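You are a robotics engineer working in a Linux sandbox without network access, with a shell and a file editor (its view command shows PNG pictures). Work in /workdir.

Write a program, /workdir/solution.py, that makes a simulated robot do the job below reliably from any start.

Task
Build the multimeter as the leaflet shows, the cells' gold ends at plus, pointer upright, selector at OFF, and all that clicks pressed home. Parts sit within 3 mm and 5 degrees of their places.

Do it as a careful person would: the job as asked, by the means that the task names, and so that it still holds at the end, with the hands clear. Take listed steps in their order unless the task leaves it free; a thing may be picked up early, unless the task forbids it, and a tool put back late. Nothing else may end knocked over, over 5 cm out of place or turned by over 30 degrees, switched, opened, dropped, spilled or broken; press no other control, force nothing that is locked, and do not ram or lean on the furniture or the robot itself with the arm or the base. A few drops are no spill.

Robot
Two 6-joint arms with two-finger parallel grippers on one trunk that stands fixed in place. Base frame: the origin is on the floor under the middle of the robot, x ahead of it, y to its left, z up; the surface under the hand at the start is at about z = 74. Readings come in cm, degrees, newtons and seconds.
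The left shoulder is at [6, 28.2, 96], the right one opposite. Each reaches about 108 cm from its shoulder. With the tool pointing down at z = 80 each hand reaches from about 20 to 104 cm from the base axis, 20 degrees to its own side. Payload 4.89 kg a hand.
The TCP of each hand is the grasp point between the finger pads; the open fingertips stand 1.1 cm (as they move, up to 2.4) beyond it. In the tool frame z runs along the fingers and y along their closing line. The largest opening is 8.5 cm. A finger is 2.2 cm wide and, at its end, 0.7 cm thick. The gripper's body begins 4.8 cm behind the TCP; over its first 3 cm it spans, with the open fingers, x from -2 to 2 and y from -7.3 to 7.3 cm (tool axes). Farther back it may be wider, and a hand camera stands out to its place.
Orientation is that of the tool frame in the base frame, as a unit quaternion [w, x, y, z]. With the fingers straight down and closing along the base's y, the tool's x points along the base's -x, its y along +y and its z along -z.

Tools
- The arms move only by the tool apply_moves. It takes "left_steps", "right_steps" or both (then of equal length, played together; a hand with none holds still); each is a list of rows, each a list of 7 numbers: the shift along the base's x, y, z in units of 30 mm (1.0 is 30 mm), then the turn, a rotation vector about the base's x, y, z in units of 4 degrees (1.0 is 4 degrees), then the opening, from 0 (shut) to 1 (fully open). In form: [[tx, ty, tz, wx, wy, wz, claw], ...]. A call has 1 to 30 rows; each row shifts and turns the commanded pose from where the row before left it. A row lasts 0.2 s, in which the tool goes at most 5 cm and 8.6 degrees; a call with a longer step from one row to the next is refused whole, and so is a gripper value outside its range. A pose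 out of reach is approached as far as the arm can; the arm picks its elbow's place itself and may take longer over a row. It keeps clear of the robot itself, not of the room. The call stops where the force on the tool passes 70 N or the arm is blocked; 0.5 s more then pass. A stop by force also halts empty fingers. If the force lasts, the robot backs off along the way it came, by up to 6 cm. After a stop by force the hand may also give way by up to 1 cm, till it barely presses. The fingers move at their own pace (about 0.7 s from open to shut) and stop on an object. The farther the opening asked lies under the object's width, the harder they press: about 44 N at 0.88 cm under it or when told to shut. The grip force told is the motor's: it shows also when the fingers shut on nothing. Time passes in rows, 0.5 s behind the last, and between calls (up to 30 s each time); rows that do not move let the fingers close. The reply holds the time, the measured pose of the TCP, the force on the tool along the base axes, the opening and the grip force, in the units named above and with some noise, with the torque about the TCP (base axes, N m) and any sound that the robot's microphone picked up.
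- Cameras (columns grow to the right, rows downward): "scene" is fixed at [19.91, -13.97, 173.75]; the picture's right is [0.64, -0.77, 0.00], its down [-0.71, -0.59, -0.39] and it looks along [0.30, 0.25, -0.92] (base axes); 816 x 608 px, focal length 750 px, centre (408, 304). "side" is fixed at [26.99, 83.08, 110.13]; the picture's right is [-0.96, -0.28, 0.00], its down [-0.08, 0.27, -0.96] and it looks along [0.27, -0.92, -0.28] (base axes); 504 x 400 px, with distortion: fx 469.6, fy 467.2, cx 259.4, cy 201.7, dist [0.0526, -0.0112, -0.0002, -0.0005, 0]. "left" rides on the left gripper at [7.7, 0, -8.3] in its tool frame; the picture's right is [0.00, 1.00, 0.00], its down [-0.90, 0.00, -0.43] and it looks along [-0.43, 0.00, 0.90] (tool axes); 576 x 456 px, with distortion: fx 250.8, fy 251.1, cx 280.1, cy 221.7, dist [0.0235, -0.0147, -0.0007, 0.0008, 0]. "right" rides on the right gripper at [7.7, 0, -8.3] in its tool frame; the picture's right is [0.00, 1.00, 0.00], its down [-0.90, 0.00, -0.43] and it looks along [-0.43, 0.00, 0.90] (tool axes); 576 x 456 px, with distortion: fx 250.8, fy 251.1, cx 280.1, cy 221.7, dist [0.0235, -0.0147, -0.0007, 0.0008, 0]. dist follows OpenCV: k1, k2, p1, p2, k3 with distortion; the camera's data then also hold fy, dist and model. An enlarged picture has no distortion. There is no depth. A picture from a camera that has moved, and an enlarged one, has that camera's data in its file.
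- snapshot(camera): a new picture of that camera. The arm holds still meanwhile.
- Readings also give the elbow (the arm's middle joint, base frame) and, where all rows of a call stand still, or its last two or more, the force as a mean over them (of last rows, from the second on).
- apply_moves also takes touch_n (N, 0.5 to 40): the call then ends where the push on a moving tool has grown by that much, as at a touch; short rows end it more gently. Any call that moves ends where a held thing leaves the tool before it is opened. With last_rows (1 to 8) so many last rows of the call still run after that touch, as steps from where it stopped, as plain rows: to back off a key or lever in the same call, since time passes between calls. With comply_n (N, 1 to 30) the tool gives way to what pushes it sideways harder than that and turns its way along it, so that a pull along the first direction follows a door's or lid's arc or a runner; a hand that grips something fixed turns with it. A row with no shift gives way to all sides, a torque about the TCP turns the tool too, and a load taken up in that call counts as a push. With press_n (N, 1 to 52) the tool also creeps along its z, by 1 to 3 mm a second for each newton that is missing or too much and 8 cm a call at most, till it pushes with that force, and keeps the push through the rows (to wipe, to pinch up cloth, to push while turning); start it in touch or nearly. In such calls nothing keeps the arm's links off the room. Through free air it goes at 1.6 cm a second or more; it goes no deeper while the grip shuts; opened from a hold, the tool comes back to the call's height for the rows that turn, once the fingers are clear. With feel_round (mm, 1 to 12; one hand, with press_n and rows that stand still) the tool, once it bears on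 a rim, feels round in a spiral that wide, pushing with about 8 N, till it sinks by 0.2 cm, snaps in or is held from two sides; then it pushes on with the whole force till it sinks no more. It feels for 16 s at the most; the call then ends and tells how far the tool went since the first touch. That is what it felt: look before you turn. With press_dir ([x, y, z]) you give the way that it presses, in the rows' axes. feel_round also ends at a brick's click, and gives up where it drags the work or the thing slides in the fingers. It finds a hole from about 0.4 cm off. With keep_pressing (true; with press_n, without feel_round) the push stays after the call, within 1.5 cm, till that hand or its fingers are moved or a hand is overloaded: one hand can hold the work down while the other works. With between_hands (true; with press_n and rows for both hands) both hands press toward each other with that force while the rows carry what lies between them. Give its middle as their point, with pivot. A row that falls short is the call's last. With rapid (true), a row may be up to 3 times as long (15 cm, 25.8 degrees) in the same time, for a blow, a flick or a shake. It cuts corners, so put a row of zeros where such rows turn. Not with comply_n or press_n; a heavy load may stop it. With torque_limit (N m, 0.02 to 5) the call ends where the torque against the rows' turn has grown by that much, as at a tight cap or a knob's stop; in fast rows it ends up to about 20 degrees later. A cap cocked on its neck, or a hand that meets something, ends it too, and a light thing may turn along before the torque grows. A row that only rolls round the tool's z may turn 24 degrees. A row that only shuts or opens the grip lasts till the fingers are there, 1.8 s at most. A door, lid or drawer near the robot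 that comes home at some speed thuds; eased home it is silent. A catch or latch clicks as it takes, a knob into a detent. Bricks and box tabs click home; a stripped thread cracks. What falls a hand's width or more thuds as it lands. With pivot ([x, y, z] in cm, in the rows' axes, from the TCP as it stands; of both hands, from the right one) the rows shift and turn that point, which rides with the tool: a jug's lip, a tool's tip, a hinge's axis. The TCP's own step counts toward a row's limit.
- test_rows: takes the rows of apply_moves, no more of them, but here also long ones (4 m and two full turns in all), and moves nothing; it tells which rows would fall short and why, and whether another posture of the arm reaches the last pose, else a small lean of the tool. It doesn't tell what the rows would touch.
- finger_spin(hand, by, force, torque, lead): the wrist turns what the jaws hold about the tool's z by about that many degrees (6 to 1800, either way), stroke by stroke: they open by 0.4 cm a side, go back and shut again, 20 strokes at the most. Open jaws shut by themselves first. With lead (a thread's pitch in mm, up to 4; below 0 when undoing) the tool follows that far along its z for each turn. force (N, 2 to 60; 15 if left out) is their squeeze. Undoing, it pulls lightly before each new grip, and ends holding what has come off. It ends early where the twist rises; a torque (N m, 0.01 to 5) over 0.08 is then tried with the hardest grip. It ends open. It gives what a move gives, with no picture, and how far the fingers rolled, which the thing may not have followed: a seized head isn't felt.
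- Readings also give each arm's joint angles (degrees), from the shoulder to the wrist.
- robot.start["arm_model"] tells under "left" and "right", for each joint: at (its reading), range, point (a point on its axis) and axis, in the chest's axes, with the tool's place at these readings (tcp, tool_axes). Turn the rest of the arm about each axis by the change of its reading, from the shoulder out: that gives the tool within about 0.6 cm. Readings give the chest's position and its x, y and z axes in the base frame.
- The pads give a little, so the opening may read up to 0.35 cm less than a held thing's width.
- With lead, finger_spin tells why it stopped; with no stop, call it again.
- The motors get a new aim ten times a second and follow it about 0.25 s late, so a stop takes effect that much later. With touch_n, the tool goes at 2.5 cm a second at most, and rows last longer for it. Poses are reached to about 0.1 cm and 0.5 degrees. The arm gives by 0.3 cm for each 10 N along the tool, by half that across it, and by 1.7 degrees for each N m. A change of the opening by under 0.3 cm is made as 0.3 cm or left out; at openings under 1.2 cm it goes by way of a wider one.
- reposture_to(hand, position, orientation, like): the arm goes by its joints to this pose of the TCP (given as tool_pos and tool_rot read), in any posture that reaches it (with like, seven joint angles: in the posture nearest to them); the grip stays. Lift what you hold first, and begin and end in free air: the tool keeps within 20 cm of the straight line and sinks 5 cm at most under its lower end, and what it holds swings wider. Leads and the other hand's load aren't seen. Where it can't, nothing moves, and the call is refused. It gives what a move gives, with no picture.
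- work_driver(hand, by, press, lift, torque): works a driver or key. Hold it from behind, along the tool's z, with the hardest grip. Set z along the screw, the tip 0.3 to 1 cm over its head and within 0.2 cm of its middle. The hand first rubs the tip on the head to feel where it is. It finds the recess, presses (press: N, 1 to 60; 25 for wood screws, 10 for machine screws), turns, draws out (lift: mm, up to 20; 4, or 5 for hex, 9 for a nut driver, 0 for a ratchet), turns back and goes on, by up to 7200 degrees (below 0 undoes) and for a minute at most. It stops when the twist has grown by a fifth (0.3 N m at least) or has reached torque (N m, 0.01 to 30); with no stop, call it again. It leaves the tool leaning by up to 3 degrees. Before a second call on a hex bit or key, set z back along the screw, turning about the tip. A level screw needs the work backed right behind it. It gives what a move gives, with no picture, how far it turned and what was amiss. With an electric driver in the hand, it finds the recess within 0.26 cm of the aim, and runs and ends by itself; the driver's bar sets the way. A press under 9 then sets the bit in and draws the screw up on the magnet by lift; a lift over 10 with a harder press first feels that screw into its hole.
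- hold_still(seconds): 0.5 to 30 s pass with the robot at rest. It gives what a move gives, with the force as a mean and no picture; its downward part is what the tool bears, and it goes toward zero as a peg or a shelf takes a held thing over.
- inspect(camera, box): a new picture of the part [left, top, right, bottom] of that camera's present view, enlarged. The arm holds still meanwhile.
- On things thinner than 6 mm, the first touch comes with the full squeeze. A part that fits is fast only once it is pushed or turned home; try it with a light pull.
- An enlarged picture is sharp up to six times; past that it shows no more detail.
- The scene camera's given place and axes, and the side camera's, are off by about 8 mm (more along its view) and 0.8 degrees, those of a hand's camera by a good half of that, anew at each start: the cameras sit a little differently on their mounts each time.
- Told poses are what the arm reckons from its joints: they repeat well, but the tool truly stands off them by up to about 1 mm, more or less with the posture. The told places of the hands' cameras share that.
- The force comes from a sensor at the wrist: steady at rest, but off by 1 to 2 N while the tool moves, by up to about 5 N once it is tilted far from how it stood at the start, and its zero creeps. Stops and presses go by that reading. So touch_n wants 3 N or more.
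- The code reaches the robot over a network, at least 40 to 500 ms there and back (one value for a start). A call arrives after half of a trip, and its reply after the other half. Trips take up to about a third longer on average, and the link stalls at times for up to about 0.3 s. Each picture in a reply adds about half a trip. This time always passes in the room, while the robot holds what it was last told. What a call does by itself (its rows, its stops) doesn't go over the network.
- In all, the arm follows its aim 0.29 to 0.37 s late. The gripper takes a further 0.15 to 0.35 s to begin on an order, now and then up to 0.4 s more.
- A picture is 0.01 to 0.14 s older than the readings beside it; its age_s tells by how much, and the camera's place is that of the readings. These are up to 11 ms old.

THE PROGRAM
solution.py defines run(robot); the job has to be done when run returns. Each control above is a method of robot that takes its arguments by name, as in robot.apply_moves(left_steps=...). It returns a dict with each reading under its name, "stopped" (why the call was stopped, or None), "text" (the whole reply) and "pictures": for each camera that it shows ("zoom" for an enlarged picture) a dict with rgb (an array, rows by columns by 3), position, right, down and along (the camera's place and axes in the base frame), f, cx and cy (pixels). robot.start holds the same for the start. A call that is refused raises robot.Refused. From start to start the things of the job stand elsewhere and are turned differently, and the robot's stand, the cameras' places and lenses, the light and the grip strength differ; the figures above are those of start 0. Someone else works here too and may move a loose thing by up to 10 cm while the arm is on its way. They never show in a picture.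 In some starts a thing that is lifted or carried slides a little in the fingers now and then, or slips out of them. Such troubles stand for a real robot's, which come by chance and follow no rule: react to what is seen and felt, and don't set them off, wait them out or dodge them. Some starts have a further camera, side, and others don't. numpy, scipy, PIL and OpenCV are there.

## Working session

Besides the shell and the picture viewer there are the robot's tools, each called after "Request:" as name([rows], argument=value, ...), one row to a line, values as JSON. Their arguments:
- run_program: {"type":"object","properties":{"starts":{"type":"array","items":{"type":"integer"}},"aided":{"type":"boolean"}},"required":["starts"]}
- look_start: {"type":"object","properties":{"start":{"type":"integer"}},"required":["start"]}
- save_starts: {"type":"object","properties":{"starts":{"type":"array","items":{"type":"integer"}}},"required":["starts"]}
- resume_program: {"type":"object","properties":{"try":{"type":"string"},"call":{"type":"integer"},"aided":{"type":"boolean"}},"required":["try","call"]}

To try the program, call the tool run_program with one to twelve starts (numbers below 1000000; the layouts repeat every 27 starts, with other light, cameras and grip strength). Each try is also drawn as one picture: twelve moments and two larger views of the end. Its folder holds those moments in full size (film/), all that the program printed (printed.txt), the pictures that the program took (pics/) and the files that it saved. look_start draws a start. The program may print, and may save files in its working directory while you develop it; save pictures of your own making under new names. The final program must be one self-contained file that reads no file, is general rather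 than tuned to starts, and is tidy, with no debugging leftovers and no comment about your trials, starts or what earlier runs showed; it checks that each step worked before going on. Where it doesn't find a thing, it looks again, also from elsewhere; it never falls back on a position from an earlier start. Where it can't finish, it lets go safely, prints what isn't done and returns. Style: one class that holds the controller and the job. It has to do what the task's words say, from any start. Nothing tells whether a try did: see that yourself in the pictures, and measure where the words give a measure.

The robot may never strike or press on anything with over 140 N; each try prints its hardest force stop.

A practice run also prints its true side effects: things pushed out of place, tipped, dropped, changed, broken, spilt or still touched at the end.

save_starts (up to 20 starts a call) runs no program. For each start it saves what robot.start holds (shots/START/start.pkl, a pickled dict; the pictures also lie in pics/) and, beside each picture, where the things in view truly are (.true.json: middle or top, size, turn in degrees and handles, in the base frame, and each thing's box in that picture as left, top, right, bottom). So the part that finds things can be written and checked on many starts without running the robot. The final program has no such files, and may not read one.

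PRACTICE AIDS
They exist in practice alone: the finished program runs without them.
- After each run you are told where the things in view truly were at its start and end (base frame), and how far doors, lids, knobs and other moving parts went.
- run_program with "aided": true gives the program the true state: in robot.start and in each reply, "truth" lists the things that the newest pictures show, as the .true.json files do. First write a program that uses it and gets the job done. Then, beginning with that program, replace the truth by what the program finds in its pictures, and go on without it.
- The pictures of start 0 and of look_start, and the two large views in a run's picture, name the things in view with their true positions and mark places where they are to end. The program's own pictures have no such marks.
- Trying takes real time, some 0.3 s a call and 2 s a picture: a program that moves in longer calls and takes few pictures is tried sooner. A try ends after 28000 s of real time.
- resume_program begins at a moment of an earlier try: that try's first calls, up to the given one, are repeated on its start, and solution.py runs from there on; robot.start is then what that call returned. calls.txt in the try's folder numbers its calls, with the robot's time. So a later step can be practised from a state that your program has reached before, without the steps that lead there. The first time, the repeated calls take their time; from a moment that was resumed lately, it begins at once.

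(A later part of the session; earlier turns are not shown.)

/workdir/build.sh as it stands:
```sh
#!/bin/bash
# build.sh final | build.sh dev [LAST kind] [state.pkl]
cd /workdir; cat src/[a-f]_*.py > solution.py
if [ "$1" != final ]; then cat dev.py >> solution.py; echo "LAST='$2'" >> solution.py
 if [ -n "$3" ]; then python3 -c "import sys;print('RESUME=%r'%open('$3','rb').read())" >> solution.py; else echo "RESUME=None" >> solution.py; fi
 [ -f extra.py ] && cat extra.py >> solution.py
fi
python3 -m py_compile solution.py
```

View /workdir/v/b.png

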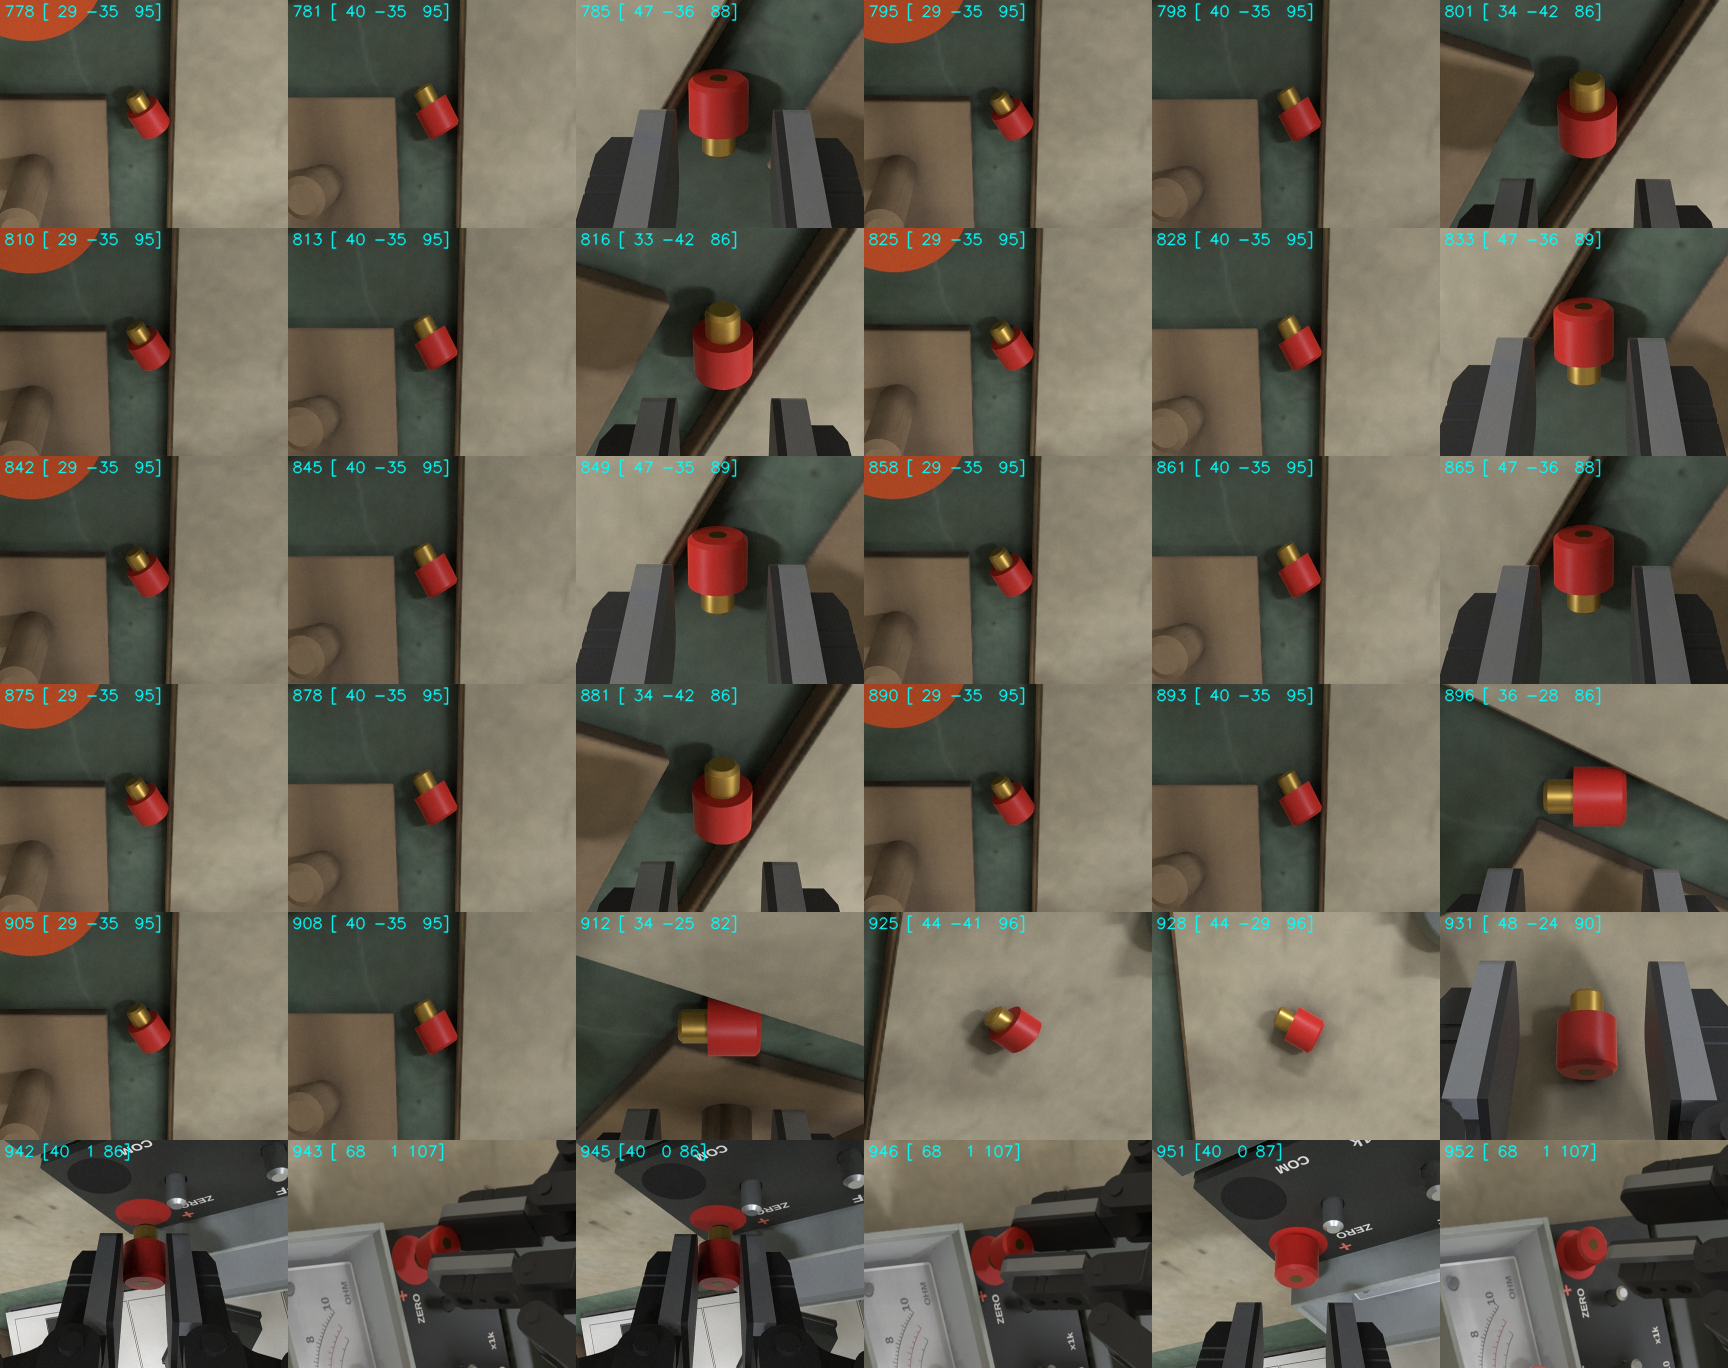

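```bash
cd /workdir && ls -ld --time-style=full-iso runs/039_* | awk '{print $7,$9}'; ls -l --time-style=full-iso v/final_039.py | awk '{print $7}'; cat src/b_kit.py | sed -n 85,135p; cat src/e_plan.py
```

```text
04:52:44.305070653 runs/039_start10312
04:53:16.945072029 runs/039_start7041
04:52:35.929070299 runs/039_start7341
04:55:55.737078727 runs/039_start7640
04:52:16.033069460 runs/039_start7916
04:52:09.985069205 runs/039_start8230
04:54:16.041074522 runs/039_start8519
04:56:44.605080788 runs/039_start8814
04:55:27.321077528 runs/039_start9102
04:55:55.373078711 runs/039_start9405
04:54:37.385075422 runs/039_start9716
04:52:02.733068899 runs/039_start9991
04:10:59.315465356
    battery=shape([box(RED, 4.8, 1.7, (0, 2.6), 0.1)], 0.15),
    board=shape(board_solids(), 0.15),
    trimmer=shape([box(BLUE, 1.4, 1.4, (0, 1.3), 0.06), rod(STEEL, 0.6, (1.0, 2.98), bevel=0.14)], 0.1),
    buzzer=shape([rod(BLACK, 1.4, (0, 1.4), bevel=0.08), disc(STEEL, 0.25, 1.4)], 0.1),
    fuse=shape([rod(WHITE, 0.56, (-1.5, 1.5))] + [rod(STEEL, 0.6, (s, 1.58 * s), bevel=0.03) for s in PAIR], 0.1),
    rotor=shape([rod(WHITE, 2.46, (0, 1.2))] + [disc(BLACK, 0.65, z) for z in (-0.001, 1.2)]),
    scale=shape([box(WHITE, 10.4, 4.4, (0, 0.25), 0.02), disc(BLACK, 0.64, 0.25, (0, -1.4))]
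                + [disc(BLACK, 0.5, 0.25, (4.4 * s, 1.0)) for s in PAIR], 0.15),
    pointer=shape([rod(RED, 1.3, (0, 0.9), bevel=0.03), box(RED, 0.15, (0, 3.3), (0.16, 0.29)), disc(RED, 0.46, -0.001)], 0.1),
    panel=shape([box(BLACK, 11.7, 5.2, (0, 3.2), 0.03), disc(RED, 1.92, 3.2, (4.6, 1.3)), disc(BLACK, 1.92, 3.2, (4.6, -1.3))]
                + [disc(BLACK, 0.72, 3.2, (x, 0)) for x in (-0.3, 2.7)], 0.2),
    window=shape(walls(GREY, 11.7, 5.2, 0.24, (0, 4.38), bevel=0.02) + [box(GREY, 11.3, 4.8, (4.1, 4.3))], 0.25),
    cover=shape([box(DARK, 11.7, 5.2, (0, 3.2), 0.03), box(DARK, 4.7, 1.2, (1.0, 4.3), 0.08)], 0.2),
    red_jack=shape(jack_solids(RED), 0.1),
    black_jack=shape(jack_solids(BLACK), 0.1),
    wheel=shape([rod(GOLD, 1.7, (0, 1.4), bevel=0.1), disc(GOLD, 0.68, -0.001)], 0.1),
    selector=shape([rod(SLATE, 3.4, (0, 1.1), bevel=0.08), box(SLATE, 0.9, 3.15, (0.5, 2.12), 0.08),
                    box(WHITE, 0.21, (0.3, 1.5), around(2.12, 0.01), flat=True)]),
    bench=shape(bench_solids(), 0.5))


# ---------------------------------------------------------------- the gripper

FULL_WIDTH = 8.53
DOWN = turn(Y, 180)
CAMERA = np.array([7.7, 0, -8.3])


def tip_reach(width):
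    """How far the fingertips stand beyond the TCP at this opening."""
    return np.sqrt(5.749 ** 2 - (width / 2 - 0.57) ** 2) - 3.35


def pad_solids(width):
    tip = tip_reach(width)
    return [box(tone, 2.2, (s * (width / 2 + a), s * (width / 2 + b)), (tip - 3.75, tip), (0, 0.5, 0))
            for s in PAIR for tone, a, b in ((BLACK, 0, 0.155), (GREY, 0.155, 0.655))]


def gripper_solids(width):
    tip, inner = tip_reach(width), width / 2
    solids = pad_solids(width)
    for s in PAIR:
        solids += [box(BLACK, 1.6, (s * (inner + 0.6), s * (inner + 1.3)), (tip - 4.5, tip - 0.6)),
                   box(BLACK, 2.8, (s * (inner + 0.4), s * (inner + 2.6)), (tip - 6.0, tip - 3.4))]
    return solids + [box(BLACK, 4, 2 * (4.9 + 0.28 * width), (-8.5, -4.6)), rod(BLACK, 8.4, (-24, -6.5)),
                     box(BLACK, (-5.6, 0), 4, (-12.5, -8.3))]


def camera_solid():
    return box(BLACK, (5.6, 10.6), 4.4, (-13, -7.4))


# ---------------------------------------------------------------- the arms

def arm_chain(start, side):
    model = start['arm_model'][side]
    chest = frame(start['chest position'], np.array(start['chest axes']).T)
    real = np.linalg.norm(model['axis'], axis=1) > 0.5
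    return Record(real=real, at=np.array(model['at'])[real], limits=np.array(model['range'])[real],
                  points=carry(chest, model['point'])[real], axes=unit(np.array(model['axis'])[real] @ chest[:3, :3].T),
                  tool=tool_pose(start, side))


def tool_pose(readings, side):
    return frame(readings[side + '_tool_pos'], Rotation.from_quat(np.roll(readings[side + '_tool_rot'], -1)).as_matrix())


def posture(chain, angles):
    pose, points, axes = np.eye(4), [], []
    spins = Rotation.from_rotvec(np.radians(angles - chain.at)[:, None] * chain.axes).as_matrix()
    for point, axis, spin in zip(chain.points, chain.axes, spins):
        points.append(carry(pose, point))
        axes.append(pose[:3, :3] @ axis)
        pose = pose @ frame(point - spin @ point, spin)
    return Record(angles=angles, points=np.array(points), axes=np.array(axes), tool=pose @ chain.tool)


def posture_for(chain, tool, seed=None):
    """The posture that brings the hand to this pose, well inside the joints' ranges, or None."""
    angles = np.array(chain.at if seed is None else seed)
    for _ in range(14):
        arm = posture(chain, angles)
        pointing = arm.tool[:3, 2]
        error = np.r_[tool[:3, 3] - arm.tool[:3, 3], 20 * np.cross(pointing, tool[:3, 2])]
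        if np.linalg.norm(error) < 0.2:
            roll = rotation_vector(tool[:3, :3] @ arm.tool[:3, :3].T) @ arm.axes[5]
            angles[5] = (angles[5] + roll + 180) % 360 - 180
            inside = (angles > chain.limits[:, 0] + 8) & (angles < chain.limits[:, 1] - 8)
            return posture(chain, angles) if inside.all() and angles[2] > 20 and 12 < angles[4] < 168 else None
        tipping = arm.axes[:5] - np.outer(arm.axes[:5] @ pointing, pointing)
        rates = np.hstack([np.cross(arm.axes[:5], arm.tool[:3, 3] - arm.points[:5]), 20 * tipping])
        step = np.degrees(np.linalg.solve(rates @ rates.T + np.eye(5), rates @ error))
        angles[:5] += step / max(1, np.abs(step).max() / 25)
    return None


def bones(arm):
    """The corners of an arm's middle line. The upper arm stands out sideways from the forearm."""
    base, shoulder, elbow = arm.points[:3]
    return np.array([base, shoulder, elbow + shoulder - base, *arm.points[2:5], carry(arm.tool, -24 * Z)])


def limbs(arm):
    """Rods that cover an arm from its shoulder to its wrist."""
    corners = bones(arm)
    return joined([placed(stack([rod(BLACK, thick, (-5, np.linalg.norm(b - a) + 5))]), frame(a, swing(Z, unit(b - a))))
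                   for a, b, thick in zip(corners, corners[1:], (15, 14, 14, 11, 11, 11))])


def whole_arm(arm, width):
    return joined([placed(stack(gripper_solids(width) + [camera_solid()]), arm.tool), limbs(arm)])


@functools.lru_cache(None)
def probes(width, spare):
    """Points on the gripper as it closes by so much a side on this width, and the extra room each needs."""
    tip, outer = tip_reach(width), width / 2 + spare + 0.655
    points = [skin_of(box(0, 2.2, (s * width / 2, s * outer), span), step)
              for s in PAIR for span, step in (((tip - 1.5, tip), 0.28), ((tip - 3.75, tip - 2), 0.6))]
    points += [skin_of(solid, max(0.6, 0.15 * (tip - solid.centre[2])))
               for solid in gripper_solids(width + 2 * spare)[4:] + [camera_solid()]]
    points = np.concatenate(points)
    return Record(points=points, room=np.clip(0.1 * (tip - 2 - points[:, 2]), 0, 1))


def clearance(arm, width, spare, solids, margin=0.0):
    """The least gap that an arm with its gripper leaves to the solids and to itself, less a margin round the gripper."""
    hand = probes(round(width, 2), spare)
    corners = np.vstack([bones(arm), carry(arm.tool, CAMERA)])
    spine = np.linspace(corners[:-1], corners[1:], 6, axis=1)
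    itself = np.linalg.norm(spine[:2].reshape(-1, 1, 3) - spine[4:].reshape(-1, 3), axis=2).min() - 12
    close = nearby(solids, carry(arm.tool, -8 * Z), 19)
    free = gaps(close, carry(arm.tool, hand.points)).min(0, initial=9) - np.maximum(hand.room, margin)
    links = gaps(solids, spine[2:-1].reshape(-1, 3)).min(0).reshape(4, -1).min(1) - (9, 9, 9, 6.5)
    return min(free.min(), itself, links.min())


# ---------------------------------------------------------------- choosing how to take a part

def grip(x, y, z, closing=Y, spin=0):
    """A block within a part that can be pinched. Its patch lies midway between the pads."""
    block, axes = box(0, x, y, z), swing(Y, closing)
    half, axes = np.abs(block.half @ axes), turn(Z, spin) @ axes
    patch = np.stack(np.meshgrid(*[spaced(h, max(0.08, h / 12)) for h in half * (1, 0, 1)]), -1).reshape(-1, 3)
    return Record(axes=axes, width=2 * half[1], patch=patch @ axes.T + block.centre)


def cylinder_grips(diameter, span):
    return [grip(0, diameter, span), grip(0.8 * diameter, 0.8 * diameter, span, Z)]


def block_grips(x, y, z, closings):
    return [grip(x, y, z, closing) for closing in closings]


GRIPS = dict(
    first_cell=[grip(0, 1.45, (-2.4, 2.3)), grip(0.35, 0.35, 5.0, Z)], movement=block_grips(3.6, 1.98, (0, 1.6), (X, Y)),
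    battery=block_grips(4.8, 1.7, (0, 2.6), (X, Y)), board=[grip(10.4, 4.2, (0, 0.3))],
    trimmer=[grip(1.4, 1.4, (0, 1.3)), grip(0.25, 0.25, (0, 2.98), Z)] + [grip(0, 0.6, (1.3, 2.9), Y, spin) for spin in (0, 25, 65)],
    buzzer=cylinder_grips(1.4, (0, 1.4)),
    fuse=[grip(0, 0.58, 3.1), grip(0.25, 0.25, 3.16, Z)], rotor=cylinder_grips(2.46, (0, 1.2)),
    scale=[grip(10.4, 4.4, (0, 0.25))], panel=[grip(11.7, 5.2, (0, 3.2))], window=[grip(11.7, 5.2, (0, 4.38))],
    pointer=[grip(0, 1.3, (0, 0.9), Y, spin) for spin in range(0, 180, 15)] + [grip(1, 1, (0, 0.9), Z)],
    cover=[grip(4.7, 1.2, (3.2, 4.3)), grip(11.7, 5.2, (0, 3.2))], wheel=cylinder_grips(1.7, (0, 1.4)),
    red_jack=[grip(0, 1.4, (0.7, 1.9)), grip(0.4, 0.4, (0, 1.9), Z)],
    selector=[grip(0.9, 3.15, (1.1, 2.12), X)] + [grip(0, 3.4, (0, 1.1), Y, spin) for spin in range(0, 180, 30)])
GRIPS.update(second_cell=GRIPS['first_cell'], black_jack=GRIPS['red_jack'])
# How many turns about its z leave a part as it was.
FOLDS = dict(first_cell=24, second_cell=24, fuse=24, buzzer=24, rotor=24, wheel=24, red_jack=24, black_jack=24,
             trimmer=4, battery=2, window=2, cover=2)
REVERSIBLE = ('battery', 'fuse', 'rotor')
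SPARE = 0.2


def symmetries(kind):
    count = FOLDS.get(kind, 1)
    spins = [frame(axes=turn(Z, 360 / count * k)) for k in range(count)]
    upended = turned(np.eye(4), turn(X, 180), SHAPES[kind].middle[2] * Z)
    return np.array(spins + [spin @ upended for spin in spins if kind in REVERSIBLE])


def lean_cost(axes):
    """What it costs to lean the tool and to tip its closing line."""
    lean = np.degrees(np.arccos(np.clip(-axes[..., 2, 2], -1, 1)))
    skew = np.degrees(np.arcsin(np.minimum(np.abs(axes[..., 2, 1]), 1)))
    return np.where((lean < 77) & (skew < 40), 0.4 * (lean / 70) ** 2 + 0.002 * lean + 0.5 * (skew / 30) ** 2, np.inf)


def room_cost(gap):
    return np.where(gap > 0.04, 1.2 * np.clip(1 - gap / 0.24, 0, 1) ** 2, np.inf)


def obstacles(solids, slack=0.0):
    """What the fingers have to keep clear of. They may graze the ground and the boards on it from above,
    and by the slack from the side."""
    solids = chosen(solids, ~solids.flat)
    ground = (solids.tone <= WOOD) & (solids.half[:, :2].min(1) > 1.3)
    solids.centre[ground] -= 0.2 * Z
    solids.half[ground, :2] -= slack
    return solids


def tip_gaps(solids, poses, width, spare):
    """The gap between the solids and the fingers' ends, for many poses of the tool."""
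    tip, across = tip_reach(width), np.array([0, 0.5, 1]) * (spare + 0.655) + width / 2
    points = np.array([(1.1 * x, s * y, tip - z) for s in PAIR for y in across
                       for z, xs in ((0, np.linspace(-1, 1, 7)), (0.7, PAIR), (1.5, PAIR)) for x in xs])
    found = [np.zeros(0)]
    for first in range(0, len(poses), 128):
        some = poses[first:first + 128]
        spots = (points @ some[:, :3, :3].transpose(0, 2, 1) + some[:, None, :3, 3]).reshape(-1, 3)
        middle = spots.mean(0)
        close = nearby(solids, middle, np.linalg.norm(spots - middle, axis=1).max() + 0.4)
        found.append(gaps(close, spots).min(0, initial=1).reshape(len(some), -1).min(1))
    return np.concatenate(found)


def pinches(model, grasp, axes):
    """Poses of the tool, in the part's frame and with these axes, that pinch the part firmly, with their costs.
    A part that the pads barely overlap would squirt out of them."""
    centre = grasp.patch.mean(0)
    local = (grasp.patch - centre) @ axes
    wide, deep = local[:, 0].max(), local[:, 2].max()
    depth = np.array([0.25, 0.32, 0.4, 0.48, 0.58, 0.7, 0.85, 1.0, 1.2, 1.5, 1.9])
    x, z = (v.reshape(-1, 1) for v in np.meshgrid(np.linspace(-1, 1, 15) * (wide + 0.7), depth[depth < 2 * deep + 0.75] - deep))
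    inside = 0.5 - np.hypot(np.maximum(np.abs(local[:, 0] - x) - 0.6, 0), np.maximum(local[:, 2] - z + 0.5, 0))
    share, bite = np.clip(inside / 0.1, 1e-6, 1), inside.max(1)
    share /= share.sum(1, keepdims=True)
    touch = share @ local
    spread = np.sqrt(12 * np.maximum(share @ np.sum(local ** 2, 1) - np.sum(touch ** 2, 1), 0))
    cost = (1.6 * np.maximum(0.85 - spread, 0) ** 2 + 30 * (0.5 - bite) ** 2 + 0.12 * np.abs(x[:, 0] - touch[:, 0])
            + 0.06 * np.linalg.norm(touch @ axes.T + centre - model.middle, axis=1))
    holds = np.array([frame(centre + axes @ (u, 0, v - tip_reach(grasp.width)), axes) for u, v in zip(x[:, 0], z[:, 0])])
    pads = stack(gripper_solids(grasp.width + 0.1)[:4])
    pads.half = pads.half + (0.06, 0, 0.06)
    keep = [k for k in np.flatnonzero((bite > 0.23) & (spread > 0.1)) if gaps(pads, carry(inverse(holds[k]), model.skin)).min() > 0]
    return holds[keep], cost[keep]


def plan_transfer(kind, pose, goals_for, solids, workers, limit):
    """The cheapest way for one hand to take the part from its pose to one of the goals, or None
    if all cost more than the limit. For each grip, goals_for gives the part's possible poses, their
    costs and a weight for leaning there."""
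    model, starts, options = SHAPES[kind], pose @ symmetries(kind), []
    for grasp in GRIPS[kind]:
        goals, costs, weight = goals_for(grasp)
        for slant in range(0, 360, 10):
            axes = grasp.axes @ turn(Y, slant)
            leans = lean_cost(starts[:, :3, :3] @ axes), costs + weight * lean_cost(goals[:, :3, :3] @ axes)
            options.append((sum(lean.min() for lean in leans), grasp, axes, (starts, goals), leans))
    best = Record(cost=limit)
    for bound, grasp, axes, ends, leans in sorted(options, key=lambda option: option[0]):
        if bound > best.cost - 0.15:
            break
        holds, own = pinches(model, grasp, axes)
        tables = []
        for poses, lean in zip(ends, leans):
            table = np.full((len(holds), len(poses)), np.inf)
            floor = own + sum(t.min(1) for t in tables) + (0 if tables else leans[1].min())
            rows, columns = np.nonzero(floor[:, None] + lean < best.cost)
            table[rows, columns] = lean[columns] + room_cost(tip_gaps(solids, poses[columns] @ holds[rows], grasp.width, SPARE))
            tables.append(table)
        totals = own + sum(table.min(1) for table in tables)
        for k, side, flip in itertools.product(np.argsort(totals)[:3], workers, (0, 180)):
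            if totals[k] < best.cost - 0.05:
                hold = holds[k] @ frame(axes=turn(Z, flip))
                take, put = (best_stance(workers[side], poses, hold, lean, table[k], grasp.width)
                             for poses, lean, table in zip(ends, leans, tables))
                if own[k] + take.cost + put.cost < best.cost:
                    best = Record(cost=own[k] + take.cost + put.cost, side=side, hold=hold, width=grasp.width, take=take, put=put)
    return best if best.cost < limit else None


def best_stance(worker, poses, hold, leans, bounds, width):
    """Of the part's equivalent poses, the one where the whole arm holds it most at ease.
    Stances like those already tried on this part cost extra."""
    best, chain = Record(cost=np.inf), worker.chain
    order = np.argsort(bounds + 0.02 * (poses @ hold)[:, 0, 0] + 0.02)
    for k in order[:12]:
        if bounds[k] >= best.cost - 0.03:
            continue
        arm = posture_for(chain, poses[k] @ hold)
        if arm and posture_for(chain, shifted(arm.tool, 6 * Z), arm.angles):
            gap = clearance(arm, width, SPARE, worker.solids)
            across = max(0, -arm.tool[1, 3] * np.sign(chain.points[0, 1]))
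            repeats = sum(turn_between(tool, arm.tool) < 26 and np.linalg.norm((tool - arm.tool)[:3, 3]) < 9 for tool in worker.tried)
            strain = 0.15 * (arm.angles[5] / 170) ** 2 + 0.0008 * across ** 2 + (across / 26) ** 6
            cost = leans[k] + room_cost(gap) + strain + 0.2 * repeats
            if cost < best.cost:
                best = Record(cost=cost, part=poses[k], arm=arm, gap=gap)
    return best


def plan_drag(model, pose, worker, bench):
    """Poses in which the shut fingertips, bearing on top of a part, draw it into the open, or None.
    A part on the mat is to stay on it, and one beside it is to stay near it."""
    skin, bulk, solids = carry(pose, model.skin[::3]), carry(pose, skin_of(model.bulk, 0.15)), worker.solids
    top = bulk[bulk[:, 2] > bulk[:, 2].max() - 0.1].mean(0)
    crests = solids.centre[:, 2] + np.sum(np.abs(solids.axes[:, 2]) * solids.half, 1)
    fences = chosen(solids, crests > skin[:, 2].min() + 0.15)

    def off_mat(point):
        x, y, _ = carry(inverse(bench), point)
        return max(abs(x) - 33, abs(y + 3) - 16.5)

    def room(stroke):
        found = np.array([gaps(fences, skin + share * stroke).min() for share in (0.17, 0.5, 1)])
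        astray = off_mat(top + stroke) - (2 if off_mat(top) > 0 else min(0, max(-3, off_mat(top))))
        return np.sum(np.minimum(found, 1.5) + 4 * np.minimum(found, 0)) - 3 * max(astray, 0)

    strokes = [length * turn(Z, heading) @ X for length in (3, 1.5) for heading in range(0, 360, 20)]
    for stroke, ahead, yaw in itertools.product(sorted(strokes, key=room, reverse=True)[:12], (0, 0.4, 0.8), range(-90, 90, 15)):
        start = frame(top + ahead * unit(stroke) + tip_reach(0) * Z, turn(Z, yaw) @ DOWN)
        path = [shifted(start, share * stroke) for share in (0, 0.5, 1)]
        if all(arm and clearance(arm, 0, 0, solids) > 0.1 for arm in (posture_for(worker.chain, tool) for tool in path)):
            return path
    return None


def free_spot(bench, solids, near):
    """A roomy place on the mat, not far from the given point."""
    points = level_grid(bench, np.arange(-28, 29), np.arange(-15, 8), 0).reshape(-1, 3)
    standing = chosen(solids, ~solids.flat & (solids.tone > TABLE))
    room = np.min([gaps(standing, points + height * Z).min(0) for height in (0.2, 2.5)], 0)
    return points[np.argmax(np.minimum(room, 5.5) - 0.03 * np.linalg.norm(points - near, axis=1))]


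def rests_at(model, spot, axes):
    """The poses, one for each heading, in which a part turned this way just clears the mat at the spot."""
    place = -axes @ model.middle * (1, 1, 0) + (0.04 - (model.skin @ axes.T)[:, 2].min()) * Z
    return [frame(spot, turn(Z, yaw)) @ frame(place, axes) for yaw in range(0, 360, 30)]
```

```bash
cd /workdir && cat dev.py; cat mkstate.py; cat v/extra_038.py; cat f.sh sm.sh; sed -n 735,880p runs/039_start8814/calls.txt | awk '{printf "%s:%s:%s  ",$1,$2,substr($4,1,4)}'
```

```text
# ================================================================ development only
import pickle, time, traceback, re
np.set_printoptions(precision=2, suppress=True, linewidth=200)
NAMES={'meter case':'case','block battery':'battery','switch rotor':'rotor','scale plate':'scale','round cell':'cell','battery cover':'cover','range board':'board','meter fuse':'fuse','buzzer':'buzzer','zero trimmer':'trimmer','range panel':'panel','range selector':'selector','zero wheel':'wheel','red jack':'red_jack','black jack':'black_jack'}
class Spy:
    def __init__(s, r): s.r=r; s.start=r.start; s.Refused=r.Refused; s.n=0; s.truth={}; s.log=open('log.txt','w'); s.last=None
    def note(s,*a): print('#%d'%s.n,*a,file=s.log,flush=True)
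    def __getattr__(s, name):
        def call(**k):
            z=getattr(s.r,name)(**k); s.n+=1; s.last=z
            if z.get('truth'): s.truth=z['truth']
            if name=='test_rows':
                if 'short' in z['text']: s.note('    test',re.sub(r'row [\d, ]+ \(','(',z['text'])[:150])
            elif name!='inspect':
                o={a:b for a,b in k.items() if 'steps' not in a and a!='press_dir'}; hs=[h for h in SIDES if h+'_steps' in k] or SIDES
                extra=[re.sub('; the commanded pose.*','',l).replace('the force on the tool changed by as much as was asked','TOUCH') for l in z['text'].split('\n') if l and not re.match(r'(t:|left_|right_|chest|left joints|right joints)',l) and 'joints allow' not in l]
                if o or extra or z['stopped'] or name!='apply_moves' or not np.any(np.array(k[hs[0]+'_steps'])[:,:6]):
                    s.note('   ',o or '',*['%s %s F%s w%s/%s'%(h[0],z[h+'_tool_pos'],z[h+'_contact_force'],z[h+'_width'],z[h+'_finger_force']) for h in hs],extra or '')
            return z
        return call
def overlay(v,items):
    im=np.clip(v.image[...,::-1],0,255); im=(255*(im/255)**.75).astype('u1').copy()
    for k,(m,T) in enumerate(items):
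        S=joined([v.hand]+[placed(chosen(a.solids,~a.solids.flat),b) for j,(a,b) in enumerate(items) if j!=k])
        s=outline(m,T,v,S)
        if len(s.points)<3: continue
        o,d,px=edge_offsets(v,s,.04)
        for i,p in enumerate(pixels(v,s.points)): cv2.circle(im,(int(p[0]*8),int(p[1]*8)),6,(0,0,255) if abs(o[i])>.025+.6*px or d[i]<.1 else (0,255,0),-1,cv2.LINE_AA,3)
    return im
def rel(a,b):
    C=DEV.parts.get('case',np.eye(4))[:3,:3]; return '%s %s'%((b-a)[:3,3]@C, (rotation_vector(b[:3,:3]@a[:3,:3].T)@C).round(1))
def packed(views): return [{k:x for k,x in vars(v).items() if k not in('image','marks')} for v in views]
def keep(tag,views,items,**more):
    tag='%04d_%s_%s'%(DEV.robot.n,DEV.now,tag)
    if items is not None: cv2.imwrite(tag+'.jpg',np.hstack([cv2.resize(overlay(v,items),(576,454)) for v in views]),[1,80])
    pickle.dump(dict(views=packed(views),parts=dict(DEV.parts),seated=dict(DEV.seated),bench=DEV.bench,leaflet=DEV.leaflet,brink=DEV.brink,kind=DEV.now,truth=DEV.robot.truth,tools={h:DEV.tool(h) for h in SIDES},widths={h:DEV.width(h) for h in SIDES},**more),open(tag+'.pkl','wb'))
_adjust,_together=adjust,fit_together
def adjust(bodies,rigs,windows,screens=None):
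    before=[b.pose for b in bodies]; _adjust(bodies,rigs,windows,screens)
    if traceback.extract_stack()[-2].name=='pick':
        DEV.robot.note('  fit pick',*['[%s m%.2f n%d]'%(rel(p,b.pose),b.match,b.count) for p,b in zip(before,bodies)])
        if len(rigs)==1: keep('pick',rigs[0].views,[(b.model,b.pose) for b in bodies],before=before)
def fit_together(base,thing,views):
    full=_together(base,thing,views); out=full[:2]
    DEV.robot.note('  fit sight',*['[%s m%.2f n%d]'%(rel(p.pose,b.pose),b.match,b.count) for p,b in zip((base,thing),out)],'off seat',rel(nearest_equivalent(DEV.now,out[0].pose@SEATS[DEV.now].pose,out[1].pose),out[1].pose))
    keep('sight',views,[(b.model,b.pose) for b in out],before=[(b.pose,b.stiffness) for b in(base,thing)],after=[b.pose for b in out]); return full
class Dev(MeterBuilder):
    now=''
    def dump(s):
        pickle.dump(dict(parts=s.parts,seated=s.seated,bench=s.bench,leaflet=s.leaflet,brink=s.brink,hands=s.hands,n=s.robot.n,clicked=s.clicked,presses=s.presses),open('state_%04d.pkl'%s.robot.n,'wb'))
    def picture(s,side,corners):
        v=super().picture(side,corners); v.jpg=cv2.imencode('.jpg',s.robot.last['pictures']['zoom']['rgb'][...,::-1],[1,96,cv2.IMWRITE_JPEG_SAMPLING_FACTOR,cv2.IMWRITE_JPEG_SAMPLING_FACTOR_444])[1]; return v
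    def get_ready(s):
        if RESUME: return
        super().get_ready(); s.robot.note('ready; bench',s.bench[:3,3],'missing',[k for k in SEATS if k not in s.parts]); s.against_truth()
    def identify(s,views,groups):
        super().identify(views,groups)
        if len(groups)>4: keep('survey',views,None)
    def take_stock(s,*a):
        old=dict(s.parts); V=super().take_stock(*a)
        s.robot.note('  STOCK',[k for k in ['case',*SEATS] if k not in s.seated and k not in s.parts],'moved',{k:(p-old[k])[:3,3] for k,p in s.parts.items() if k in old and np.linalg.norm((p-old[k])[:3,3])>.6}); return V
    def against_truth(s,only=None):
        for t in s.robot.truth.get('things',[]) if isinstance(s.robot.truth,dict) else s.robot.truth:
            k=NAMES.get(t['name']); ks=[n for n in s.parts if n==k or k=='cell' and 'cell' in n]
            if not ks or 'case' not in s.parts: continue
            k=min(ks,key=lambda n:np.linalg.norm(s.middle(n)-t['centre'])); e=carry(s.parts[k],SHAPES[k].middle)-t['centre']
            if k==only and np.abs(e).max()<3 or only is None and np.abs(e).max()>.25: s.robot.note('  truth',k,'err',e,'tilt %.0f vs %.0f'%(angle_between(s.parts[k][:3,2],Z),t['tilt']),'in case',carry(inverse(s.parts['case']),t['centre']))
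    def fit(s,kind):
        if kind in s.seated: return
        if LAST in s.seated: raise KeyboardInterrupt
        s.now=kind; s.dump(); s.robot.note('=====',kind,'t',s.readings['t'],'cpu %.0f'%time.process_time())
        try: super().fit(kind)
        except (RuntimeError,s.robot.Refused) as e:
            s.robot.note('  TROUBLE',kind,e,[f.name for f in traceback.extract_tb(e.__traceback__)][2:5]); raise
    def take_over(s,kind):
        if kind not in s.seated: super().take_over(kind)
    def step_back(s):
        s.robot.note('  STEP BACK',s.trail[-1][0]); super().step_back()
    def withdraw(s):
        try: super().withdraw()
        except (RuntimeError,s.robot.Refused) as e:
            s.robot.note('  TROUBLE clearing',e,[f.name for f in traceback.extract_tb(e.__traceback__)][2:5]); raise
    def rise(s,side,height):
        if traceback.extract_stack()[-2].name=='pick': s.robot.note('  gripped, tip in part',carry(s.hands[side].load.hold,tip_reach(s.hands[side].load.width)*Z))
        super().rise(side,height)
    def push(s,side,force,**o):
        h=lambda:s.misfit(s.now,s.held_pose(side)).height if s.hands[side].load else s.tool(side)[2,3]-tip_reach(SEATS[s.now].straddle)-carry(s.parts['case'],SEATS[s.now].top)[2]
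        a=h(); super().push(side,force,**o); s.robot.note('  push',s.now,'held' if s.hands[side].load else 'tips',force,'%.2f -> %.2f'%(a,h()),'CLICK' if s.clicked else '')
    def check(s,side,kind):
        v=super().check(side,kind); s.against_truth(kind); return v
    def look_closely(s,kind,slack):
        old=s.parts[kind]; f=super().look_closely(kind,slack); v=kind in s.parts and f.merit>LIKELY
        s.robot.note('  close',kind,'moved',middle_of(f)-carry(old,f.model.middle),'tilt %.0f'%angle_between(f.pose[:3,2],Z),'merit %.2f match %.2f'%(f.merit,f.match),'' if f.flat else 'LEANS','' if v else 'NOT THERE' if kind in s.parts else 'NOT THERE, RIVAL')
        keep('close',f.views,[(f.model,f.pose)],old=old,slack=slack)
        if v: s.against_truth(kind)
        return f
    def plan(s,kind):
        p=super().plan(kind)
        if not p: s.robot.note('  plan NONE -> drag'); return p
        lean=lambda a:angle_between(a.arm.tool[:3,2],-Z)
        s.robot.note('  plan %s%.1f %s lean %.0f/%.0f gap %.2f/%.2f w%.2f'%('S' if p.final else 'R',p.cost,p.side,lean(p.take),lean(p.put),p.take.gap,p.put.gap,p.width),'tip',carry(p.hold,tip_reach(p.width)*Z)); return p
def run(robot):
    global DEV
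    if RESUME:
        DEV=Dev.__new__(Dev); DEV.robot=Spy(robot); DEV.readings=robot.start; vars(DEV).update(pickle.loads(RESUME)); DEV.robot.n=DEV.n; DEV.models=dict(SHAPES)
        DEV.trail=[]
        DEV.models['case']=merged([(SHAPES['case'],np.eye(4))]+[(SHAPES[k],p) for k,p in DEV.seated.items()])
    else: DEV=Dev(Spy(robot))
    try: DEV.build(); DEV.robot.note('END seated',len(DEV.seated),'t',DEV.readings['t'])
    except KeyboardInterrupt: pass
    except Exception: DEV.robot.note(traceback.format_exc()); print(traceback.format_exc()[-600:])
# mkstate.py START KIND: a blank dev state with all before KIND seated
from lib import *
m=MeterBuilder(Record(start=pickle.load(open('shots/%s/start.pkl'%sys.argv[1],'rb'))))
ks=list(SEATS); seated={k:SEATS[k].pose for k in ks[:ks.index(sys.argv[2])]}
pickle.dump(dict(parts={},seated=seated,bench=None,leaflet=None,brink=None,hands=m.hands,n=0,clicked=False,presses=0,trouble=None),open('v/blank.pkl','wb'))

def get_ready(s):
    for k in SEATS:
        if k == 'black_jack': break
        s.seated[k] = SEATS[k].pose
    s.models['case'] = merged([(SHAPES['case'], np.eye(4))] + [(SHAPES[k], p) for k, p in s.seated.items()])
    MeterBuilder.get_ready(s); s.robot.note('ready', list(s.parts)); s.against_truth()
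Dev.get_ready = get_ready
_route = MeterBuilder.route
def route(s, side, goal):
    p = _route(s, side, goal)
    if p is None: s.robot.note('  no route', side, s.tool(side)[:3, 3], goal[:3, 3], len(s.trail))
    return p
MeterBuilder.route = route
f () 
{ 
    awk -v a=$2 -v b=$3 '{n=substr($1,2)+0} n>=a&&n<=b' runs/${R:-024}_start$1/log.txt | grep -v "^#[0-9]* *[lr] \[" | grep "${4:-close\|plan\|TROU\|STOCK\|truth\|push}" | cut -c1-${5:-150}
}
g () 
{ 
    awk -v a=$2 -v b=$3 '{n=substr($1,2)+0} n>=a&&n<=b' runs/${R:-024}_start$1/log.txt | grep -v "fit pick" | sed 's/stopped in row/row/; s/{.touch_n.: 5}/T/' | cut -c1-${4:-190}
}
#!/bin/bash
for d in runs/$1_*; do echo "== $d $(grep -c . $d/calls.txt) $(head -c 150 $d/printed.txt)"; grep -h "TROUBLE\|STOCK\|NOT THERE\|END\|pop\|thud\|Error\|leant" $d/log.txt | sed 's/; the commanded pose is now the measured one//; s/stopped in row [0-9]* //' | cut -c1-${2:-170} | uniq -f1 | head -${3:-14}; done
735:1360.9:appl  736:1363.1:appl  737:1363.2:test  738:1369.8:appl  739:1370.0:test  740:1374.0:appl  741:1374.2:insp  742:1374.4:test  743:1376.8:appl  744:1377.0:insp  745:1383.0:test  746:1387.3:appl  747:1387.5:insp  748:1388.6:appl  749:1390.6:appl  750:1391.9:appl  751:1394.1:appl  752:1394.3:test  753:1398.1:appl  754:1398.2:test  755:1402.2:appl  756:1402.4:insp  757:1402.6:test  758:1405.0:appl  759:1405.2:insp  760:1415.1:test  761:1419.3:appl  762:1419.5:insp  763:1420.6:appl  764:1422.7:appl  765:1423.7:appl  766:1425.9:appl  767:1426.1:test  768:1429.9:appl  769:1430.1:test  770:1434.5:appl  771:1434.6:insp  772:1434.9:test  773:1437.3:appl  774:1437.4:insp  775:1442.1:test  776:1449.9:appl  777:1451.0:appl  778:1451.2:insp  779:1452.3:appl  780:1454.3:appl  781:1455.6:appl  782:1457.8:appl  783:1458.0:test  784:1464.6:appl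  785:1464.7:test  786:1468.9:appl  787:1469.1:insp  788:1469.3:test  789:1471.7:appl  790:1471.9:insp  791:1479.5:test  792:1487.1:appl  793:1488.3:appl  794:1488.5:insp  795:1489.6:appl  796:1491.7:appl  797:1493.1:appl  798:1495.3:appl  799:1495.5:test  800:1502.1:appl  801:1502.3:test  802:1506.2:appl  803:1506.4:insp  804:1506.7:test  805:1509.0:appl  806:1509.2:insp  807:1516.3:test  808:1523.9:appl  809:1525.1:appl  810:1525.3:insp  811:1526.4:appl  812:1528.5:appl  813:1529.5:appl  814:1531.7:appl  815:1531.9:test  816:1538.5:appl  817:1538.7:test  818:1542.6:appl  819:1542.8:insp  820:1543.0:test  821:1545.4:appl  822:1545.6:insp  823:1551.0:test  824:1555.6:appl  825:1555.7:insp  826:1556.8:appl  827:1558.9:appl  828:1560.1:appl  829:1562.3:appl  830:1562.5:test  831:1566.2:appl  832:1566.4:test  833:1570.4:appl  834:1570.5:insp  835:1570.8:test  836:1573.2:appl  837:1573.3:insp  838:1580.8:test  839:1585.4:appl  840:1585.6:insp  841:1586.7:appl  842:1588.8:appl  843:1590.4:appl  844:1592.6:appl  845:1592.8:test  846:1597.3:appl  847:1597.5:test  848:1601.5:appl  849:1601.7:insp  850:1601.9:test  851:1604.3:appl  852:1604.4:insp  853:1612.8:test  854:1618.0:appl  855:1618.1:insp  856:1619.3:appl  857:1622.0:appl  858:1623.4:appl  859:1625.0:appl  860:1625.2:test  861:1628.0:appl  862:1631.0:appl  863:1632.2:appl  864:1633.5:appl  865:1635.1:appl  866:1635.3:test  867:1639.1:appl  868:1639.3:insp  869:1639.5:test  870:1641.9:appl  871:1642.1:insp  872:1643.8:test  873:1648.8:appl  874:1648.9:insp  875:1650.0:appl  876:1652.9:appl  877:1654.6:appl  878:1656.6:appl  879:1658.2:appl  880:1658.4:test  
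```

```bash
cd /workdir && sed -n 1,84p src/b_kit.py; grep -n "def room_solids" -A16 src/*.py
```

```text
# ---------------------------------------------------------------- the kit and the bench

MAT, TABLE, WOOD, RED, BLUE, GOLD, ORANGE, GREEN, WHITE, STEEL, GREY, SLATE, DARK, BLACK = range(14)
PAIR = (-1, 1)


def around(middle, width):
    return middle - width / 2, middle + width / 2


def disc(tone, diameter, z, at=(0, 0)):
    return rod(tone, diameter, around(z, 0.01), at, flat=True)


def cradle(tone, x, y, gap, width, bed, top):
    """A U-shaped holder for something that lies along x."""
    return [box(tone, around(x, 0.42), around(y, gap), (0.1, bed), 0.03)] + [
        box(tone, around(x, 0.6), (y + s * gap / 2, y + s * width / 2), (0.1, top), 0.04) for s in PAIR]


def case_solids():
    solids = [box(DARK, 12.3, 17.0, (0.01, 0.4))] + walls(DARK, 12.4, 17.1, 0.2, (0.01, 1.0))
    solids += walls(DARK, 5.4, 2.3, 0.24, (0.1, 1.0), (0, -4.52)) + walls(DARK, 4.16, 2.56, 0.24, (0.1, 0.9), (0, 4.6))
    solids += [box(STEEL, around(x, 0.2), around(-6.85, 0.9), (0.1, 1.9)) for x in (-5.39, 0, 5.39)]
    for s in PAIR:
        solids += [box(DARK, 12.1, around(2.755 * s, 0.22), (0.1, 0.9))]
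        for at, shoulder, top in (((4.7 * s, 0), 1.18, 1.9), ((4.4 * s, 6.6), 2.18, 2.9)):
            solids += [rod(DARK, 0.8, (0.1, shoulder), at, 0.02), rod(DARK, 0.41, (0.1, top), at, 0.14)]
        for x in (0.8, 4.6):
            solids += cradle(DARK, s * x, -6.85, 1.52, 2.12, 0.64, 1.57)
    return solids


def board_solids():
    solids = [box(GREEN, 10.4, 4.2, (0, 0.31), 0.02), rod(STEEL, 0.6, (0.1, 3.3), (-0.3, 0), 0.15),
              rod(WHITE, 1.93, (0.1, 0.71), (-3.1, -1.0)), disc(GREEN, 1.48, 0.71, (-3.1, -1.0))]
    solids += walls(WHITE, 1.93, 1.93, 0.22, (0.1, 0.71), (2.7, 0))
    solids += [disc(GOLD, 0.26, 0.31, (1.55 * np.sin(a) - 0.3, 1.55 * np.cos(a))) for a in np.radians(range(0, 360, 20))]
    return solids + [part for x in (-4.65, -2.25) for part in cradle(STEEL, x, 1.2, 0.7, 1.32, 0.7, 1.05)]


def bench_solids():
    """The mat with its wooden holders, and the tray, peg board and spools beside it."""
    solids = [box(MAT, 66, (-19.5, 13.5), (-0.9, 0), 0.15), box(WOOD, around(-25.5, 6.5), (-7.4, 5.3), (-0.1, 0.33)),
              box(WOOD, (-28.1, -12.95), around(-14, 3.14), (-0.1, 0.35)),
              box(WOOD, (10.3, 27.55), around(-15.5, 2.74), (-0.1, 0.35)),
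              box(WOOD, (35.7, 56), (-9.7, -1.9), (-0.9, -0.45))]
    solids += walls(WOOD, 20.3, 22, 0.45, (-0.9, 2.65), (45.85, 9.1))
    for s in PAIR:
        solids += [box(WOOD, around(2.5 * s - 25.5, 0.8), (-7.2, 5.2), (-0.8, 1.28), 0.08),
                   rod(WOOD, 1.8, (0.1, 1.2), (23.5 + 2.5 * s, -15.5)), rod(WOOD, 1.6, (-0.8, 3.3), (42.9 + 3.9 * s, -6.3)),
                   rod(ORANGE, 5.1, (-0.9, -0.65), (41.9 + 3.9 * s, -16.1)), rod(STEEL, 4.3, (-0.8, 3.6), (41.9 + 3.9 * s, -16.1)),
                   rod(ORANGE, 5.1, (3.5, 3.8), (41.9 + 3.9 * s, -16.1))]
        solids += cradle(WOOD, 15.05 + 1.2 * s, -15.5, 0.72, 1.26, 0.8, 1.15)
        for x in (-25, -16):
            solids += cradle(WOOD, x + 1.6 * s, -14, 1.52, 2.08, 0.89, 1.64)
    return solids


def jack_solids(tone):
    return [rod(tone, 1.4, (0.7, 1.9), bevel=0.08), rod(GOLD, 0.77, (0, 1.0), bevel=0.12), disc(BLACK, 0.42, 1.9)]


def room_solids(bench, leaflet, brink):
    """All that stands fixed: the bench, its table, the walls, a cloth, the leaning leaflet, the robot's
    trunk, and the floor that shows beyond the table's brink."""
    ground = stack([box(MAT, 66, (-19.5, 13.5), (-6, -0.01)), box(TABLE, 160, (-24, 50), (-6, -0.9)),
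                    box(WHITE, (61.5, 70), 160, (-6, 120)), box(WHITE, 200, (42, 50), (-6, 120)),
                    rod(BLUE, 21, (-1, 3.5), (-35, 27))])
    return joined([placed(SHAPES['bench'].solids, bench), placed(ground, bench),
                   placed(stack([box(WHITE, 80, (0, 12), (0, 31))]), leaflet @ frame(axes=turn(X, -30))),
                   placed(stack([box(GREY, 160, (-30, 0.3), around(bench[2, 3] - brink[2, 3] - 0.87, 0.02), flat=True)]), brink),
                   stack([box(DARK, (-20, 16), 120, (70, 80)), rod(DARK, 7, (80, 170), (-9, 0))])])


CELL = shape([rod(BLUE, 1.45, (-2.5, 1.0), bevel=0.03), rod(GOLD, 1.45, (1.0, 2.38), bevel=0.03),
              rod(STEEL, 0.56, (2.0, 2.5), bevel=0.03)])
SHAPES = dict(
    case=shape(case_solids(), 0.25),
    first_cell=CELL, second_cell=CELL,
    movement=shape([box(GREY, 3.6, 1.98, (0, 1.6), 0.08), rod(GOLD, 0.4, (1.0, 2.68), (0, -0.4), 0.1)]
                   + [box(ORANGE, 1.78, around(0.99 * s, 0.01), (0.42, 1.2), flat=True) for s in PAIR]),
src/b_kit.py:66:def room_solids(bench, leaflet, brink):
src/b_kit.py-67-    """All that stands fixed: the bench, its table, the walls, a cloth, the leaning leaflet, the robot's
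src/b_kit.py-68-    trunk, and the floor that shows beyond the table's brink."""
src/b_kit.py-69-    ground = stack([box(MAT, 66, (-19.5, 13.5), (-6, -0.01)), box(TABLE, 160, (-24, 50), (-6, -0.9)),
src/b_kit.py-70-                    box(WHITE, (61.5, 70), 160, (-6, 120)), box(WHITE, 200, (42, 50), (-6, 120)),
src/b_kit.py-71-                    rod(BLUE, 21, (-1, 3.5), (-35, 27))])
src/b_kit.py-72-    return joined([placed(SHAPES['bench'].solids, bench), placed(ground, bench),
src/b_kit.py-73-                   placed(stack([box(WHITE, 80, (0, 12), (0, 31))]), leaflet @ frame(axes=turn(X, -30))),
src/b_kit.py-74-                   placed(stack([box(GREY, 160, (-30, 0.3), around(bench[2, 3] - brink[2, 3] - 0.87, 0.02), flat=True)]), brink),
src/b_kit.py-75-                   stack([box(DARK, (-20, 16), 120, (70, 80)), rod(DARK, 7, (80, 170), (-9, 0))])])
src/b_kit.py-76-
src/b_kit.py-77-
src/b_kit.py-78-CELL = shape([rod(BLUE, 1.45, (-2.5, 1.0), bevel=0.03), rod(GOLD, 1.45, (1.0, 2.38), bevel=0.03),
src/b_kit.py-79-              rod(STEEL, 0.56, (2.0, 2.5), bevel=0.03)])
src/b_kit.py-80-SHAPES = dict(
src/b_kit.py-81-    case=shape(case_solids(), 0.25),
src/b_kit.py-82-    first_cell=CELL, second_cell=CELL,
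```

Request:
save_starts(starts=[8814])

```text
shots/8814: start.pkl, pics/000_scene.true.json, pics/000_right.true.json, pics/000_left.true.json, pics/000_side.true.json
```

```bash
cd /workdir && export OMP_NUM_THREADS=1; sed -n 712,741p runs/039_start8814/calls.txt | awk '{printf "%s:%s:%s  ",$1,$2,substr($4,1,4)}'; echo; sed "s/black_jack/red_jack/" v/extra_038.py > extra.py; python3 mkstate.py 8814 red_jack; ./build.sh dev red_jack v/blank.pkl; tail -20 solution.py | cut -c1-150
```

```text
712:1316.7:appl  713:1318.5:appl  714:1320.2:appl  715:1321.4:appl  716:1322.4:appl  717:1323.8:appl  718:1325.4:appl  719:1325.5:insp  720:1325.8:insp  721:1327.6:test  722:1332.8:appl  723:1333.0:test  724:1339.6:appl  725:1339.7:insp  726:1340.0:test  727:1342.4:appl  728:1342.5:insp  729:1347.6:test  730:1355.2:appl  731:1356.4:appl  732:1356.5:insp  733:1357.7:appl  734:1359.7:appl  735:1360.9:appl  736:1363.1:appl  737:1363.2:test  738:1369.8:appl  739:1370.0:test  740:1374.0:appl  741:1374.2:insp  
    else: DEV=Dev(Spy(robot))
    try: DEV.build(); DEV.robot.note('END seated',len(DEV.seated),'t',DEV.readings['t'])
    except KeyboardInterrupt: pass
    except Exception: DEV.robot.note(traceback.format_exc()); print(traceback.format_exc()[-600:])
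LAST='red_jack'
RESUME=b'\x80\x04\x95\x9a\x14\x00\x00\x00\x00\x00\x00}\x94(\x8c\x05parts\x94}\x94\x8c\x06seated\x94}\x94(\x8c\nfirst_cell\x94\x8c\x16numpy._core.multi

def get_ready(s):
    for k in SEATS:
        if k == 'red_jack': break
        s.seated[k] = SEATS[k].pose
    s.models['case'] = merged([(SHAPES['case'], np.eye(4))] + [(SHAPES[k], p) for k, p in s.seated.items()])
    MeterBuilder.get_ready(s); s.robot.note('ready', list(s.parts)); s.against_truth()
Dev.get_ready = get_ready
_route = MeterBuilder.route
def route(s, side, goal):
    p = _route(s, side, goal)
    if p is None: s.robot.note('  no route', side, s.tool(side)[:3, 3], goal[:3, 3], len(s.trail))
    return p
MeterBuilder.route = route
```

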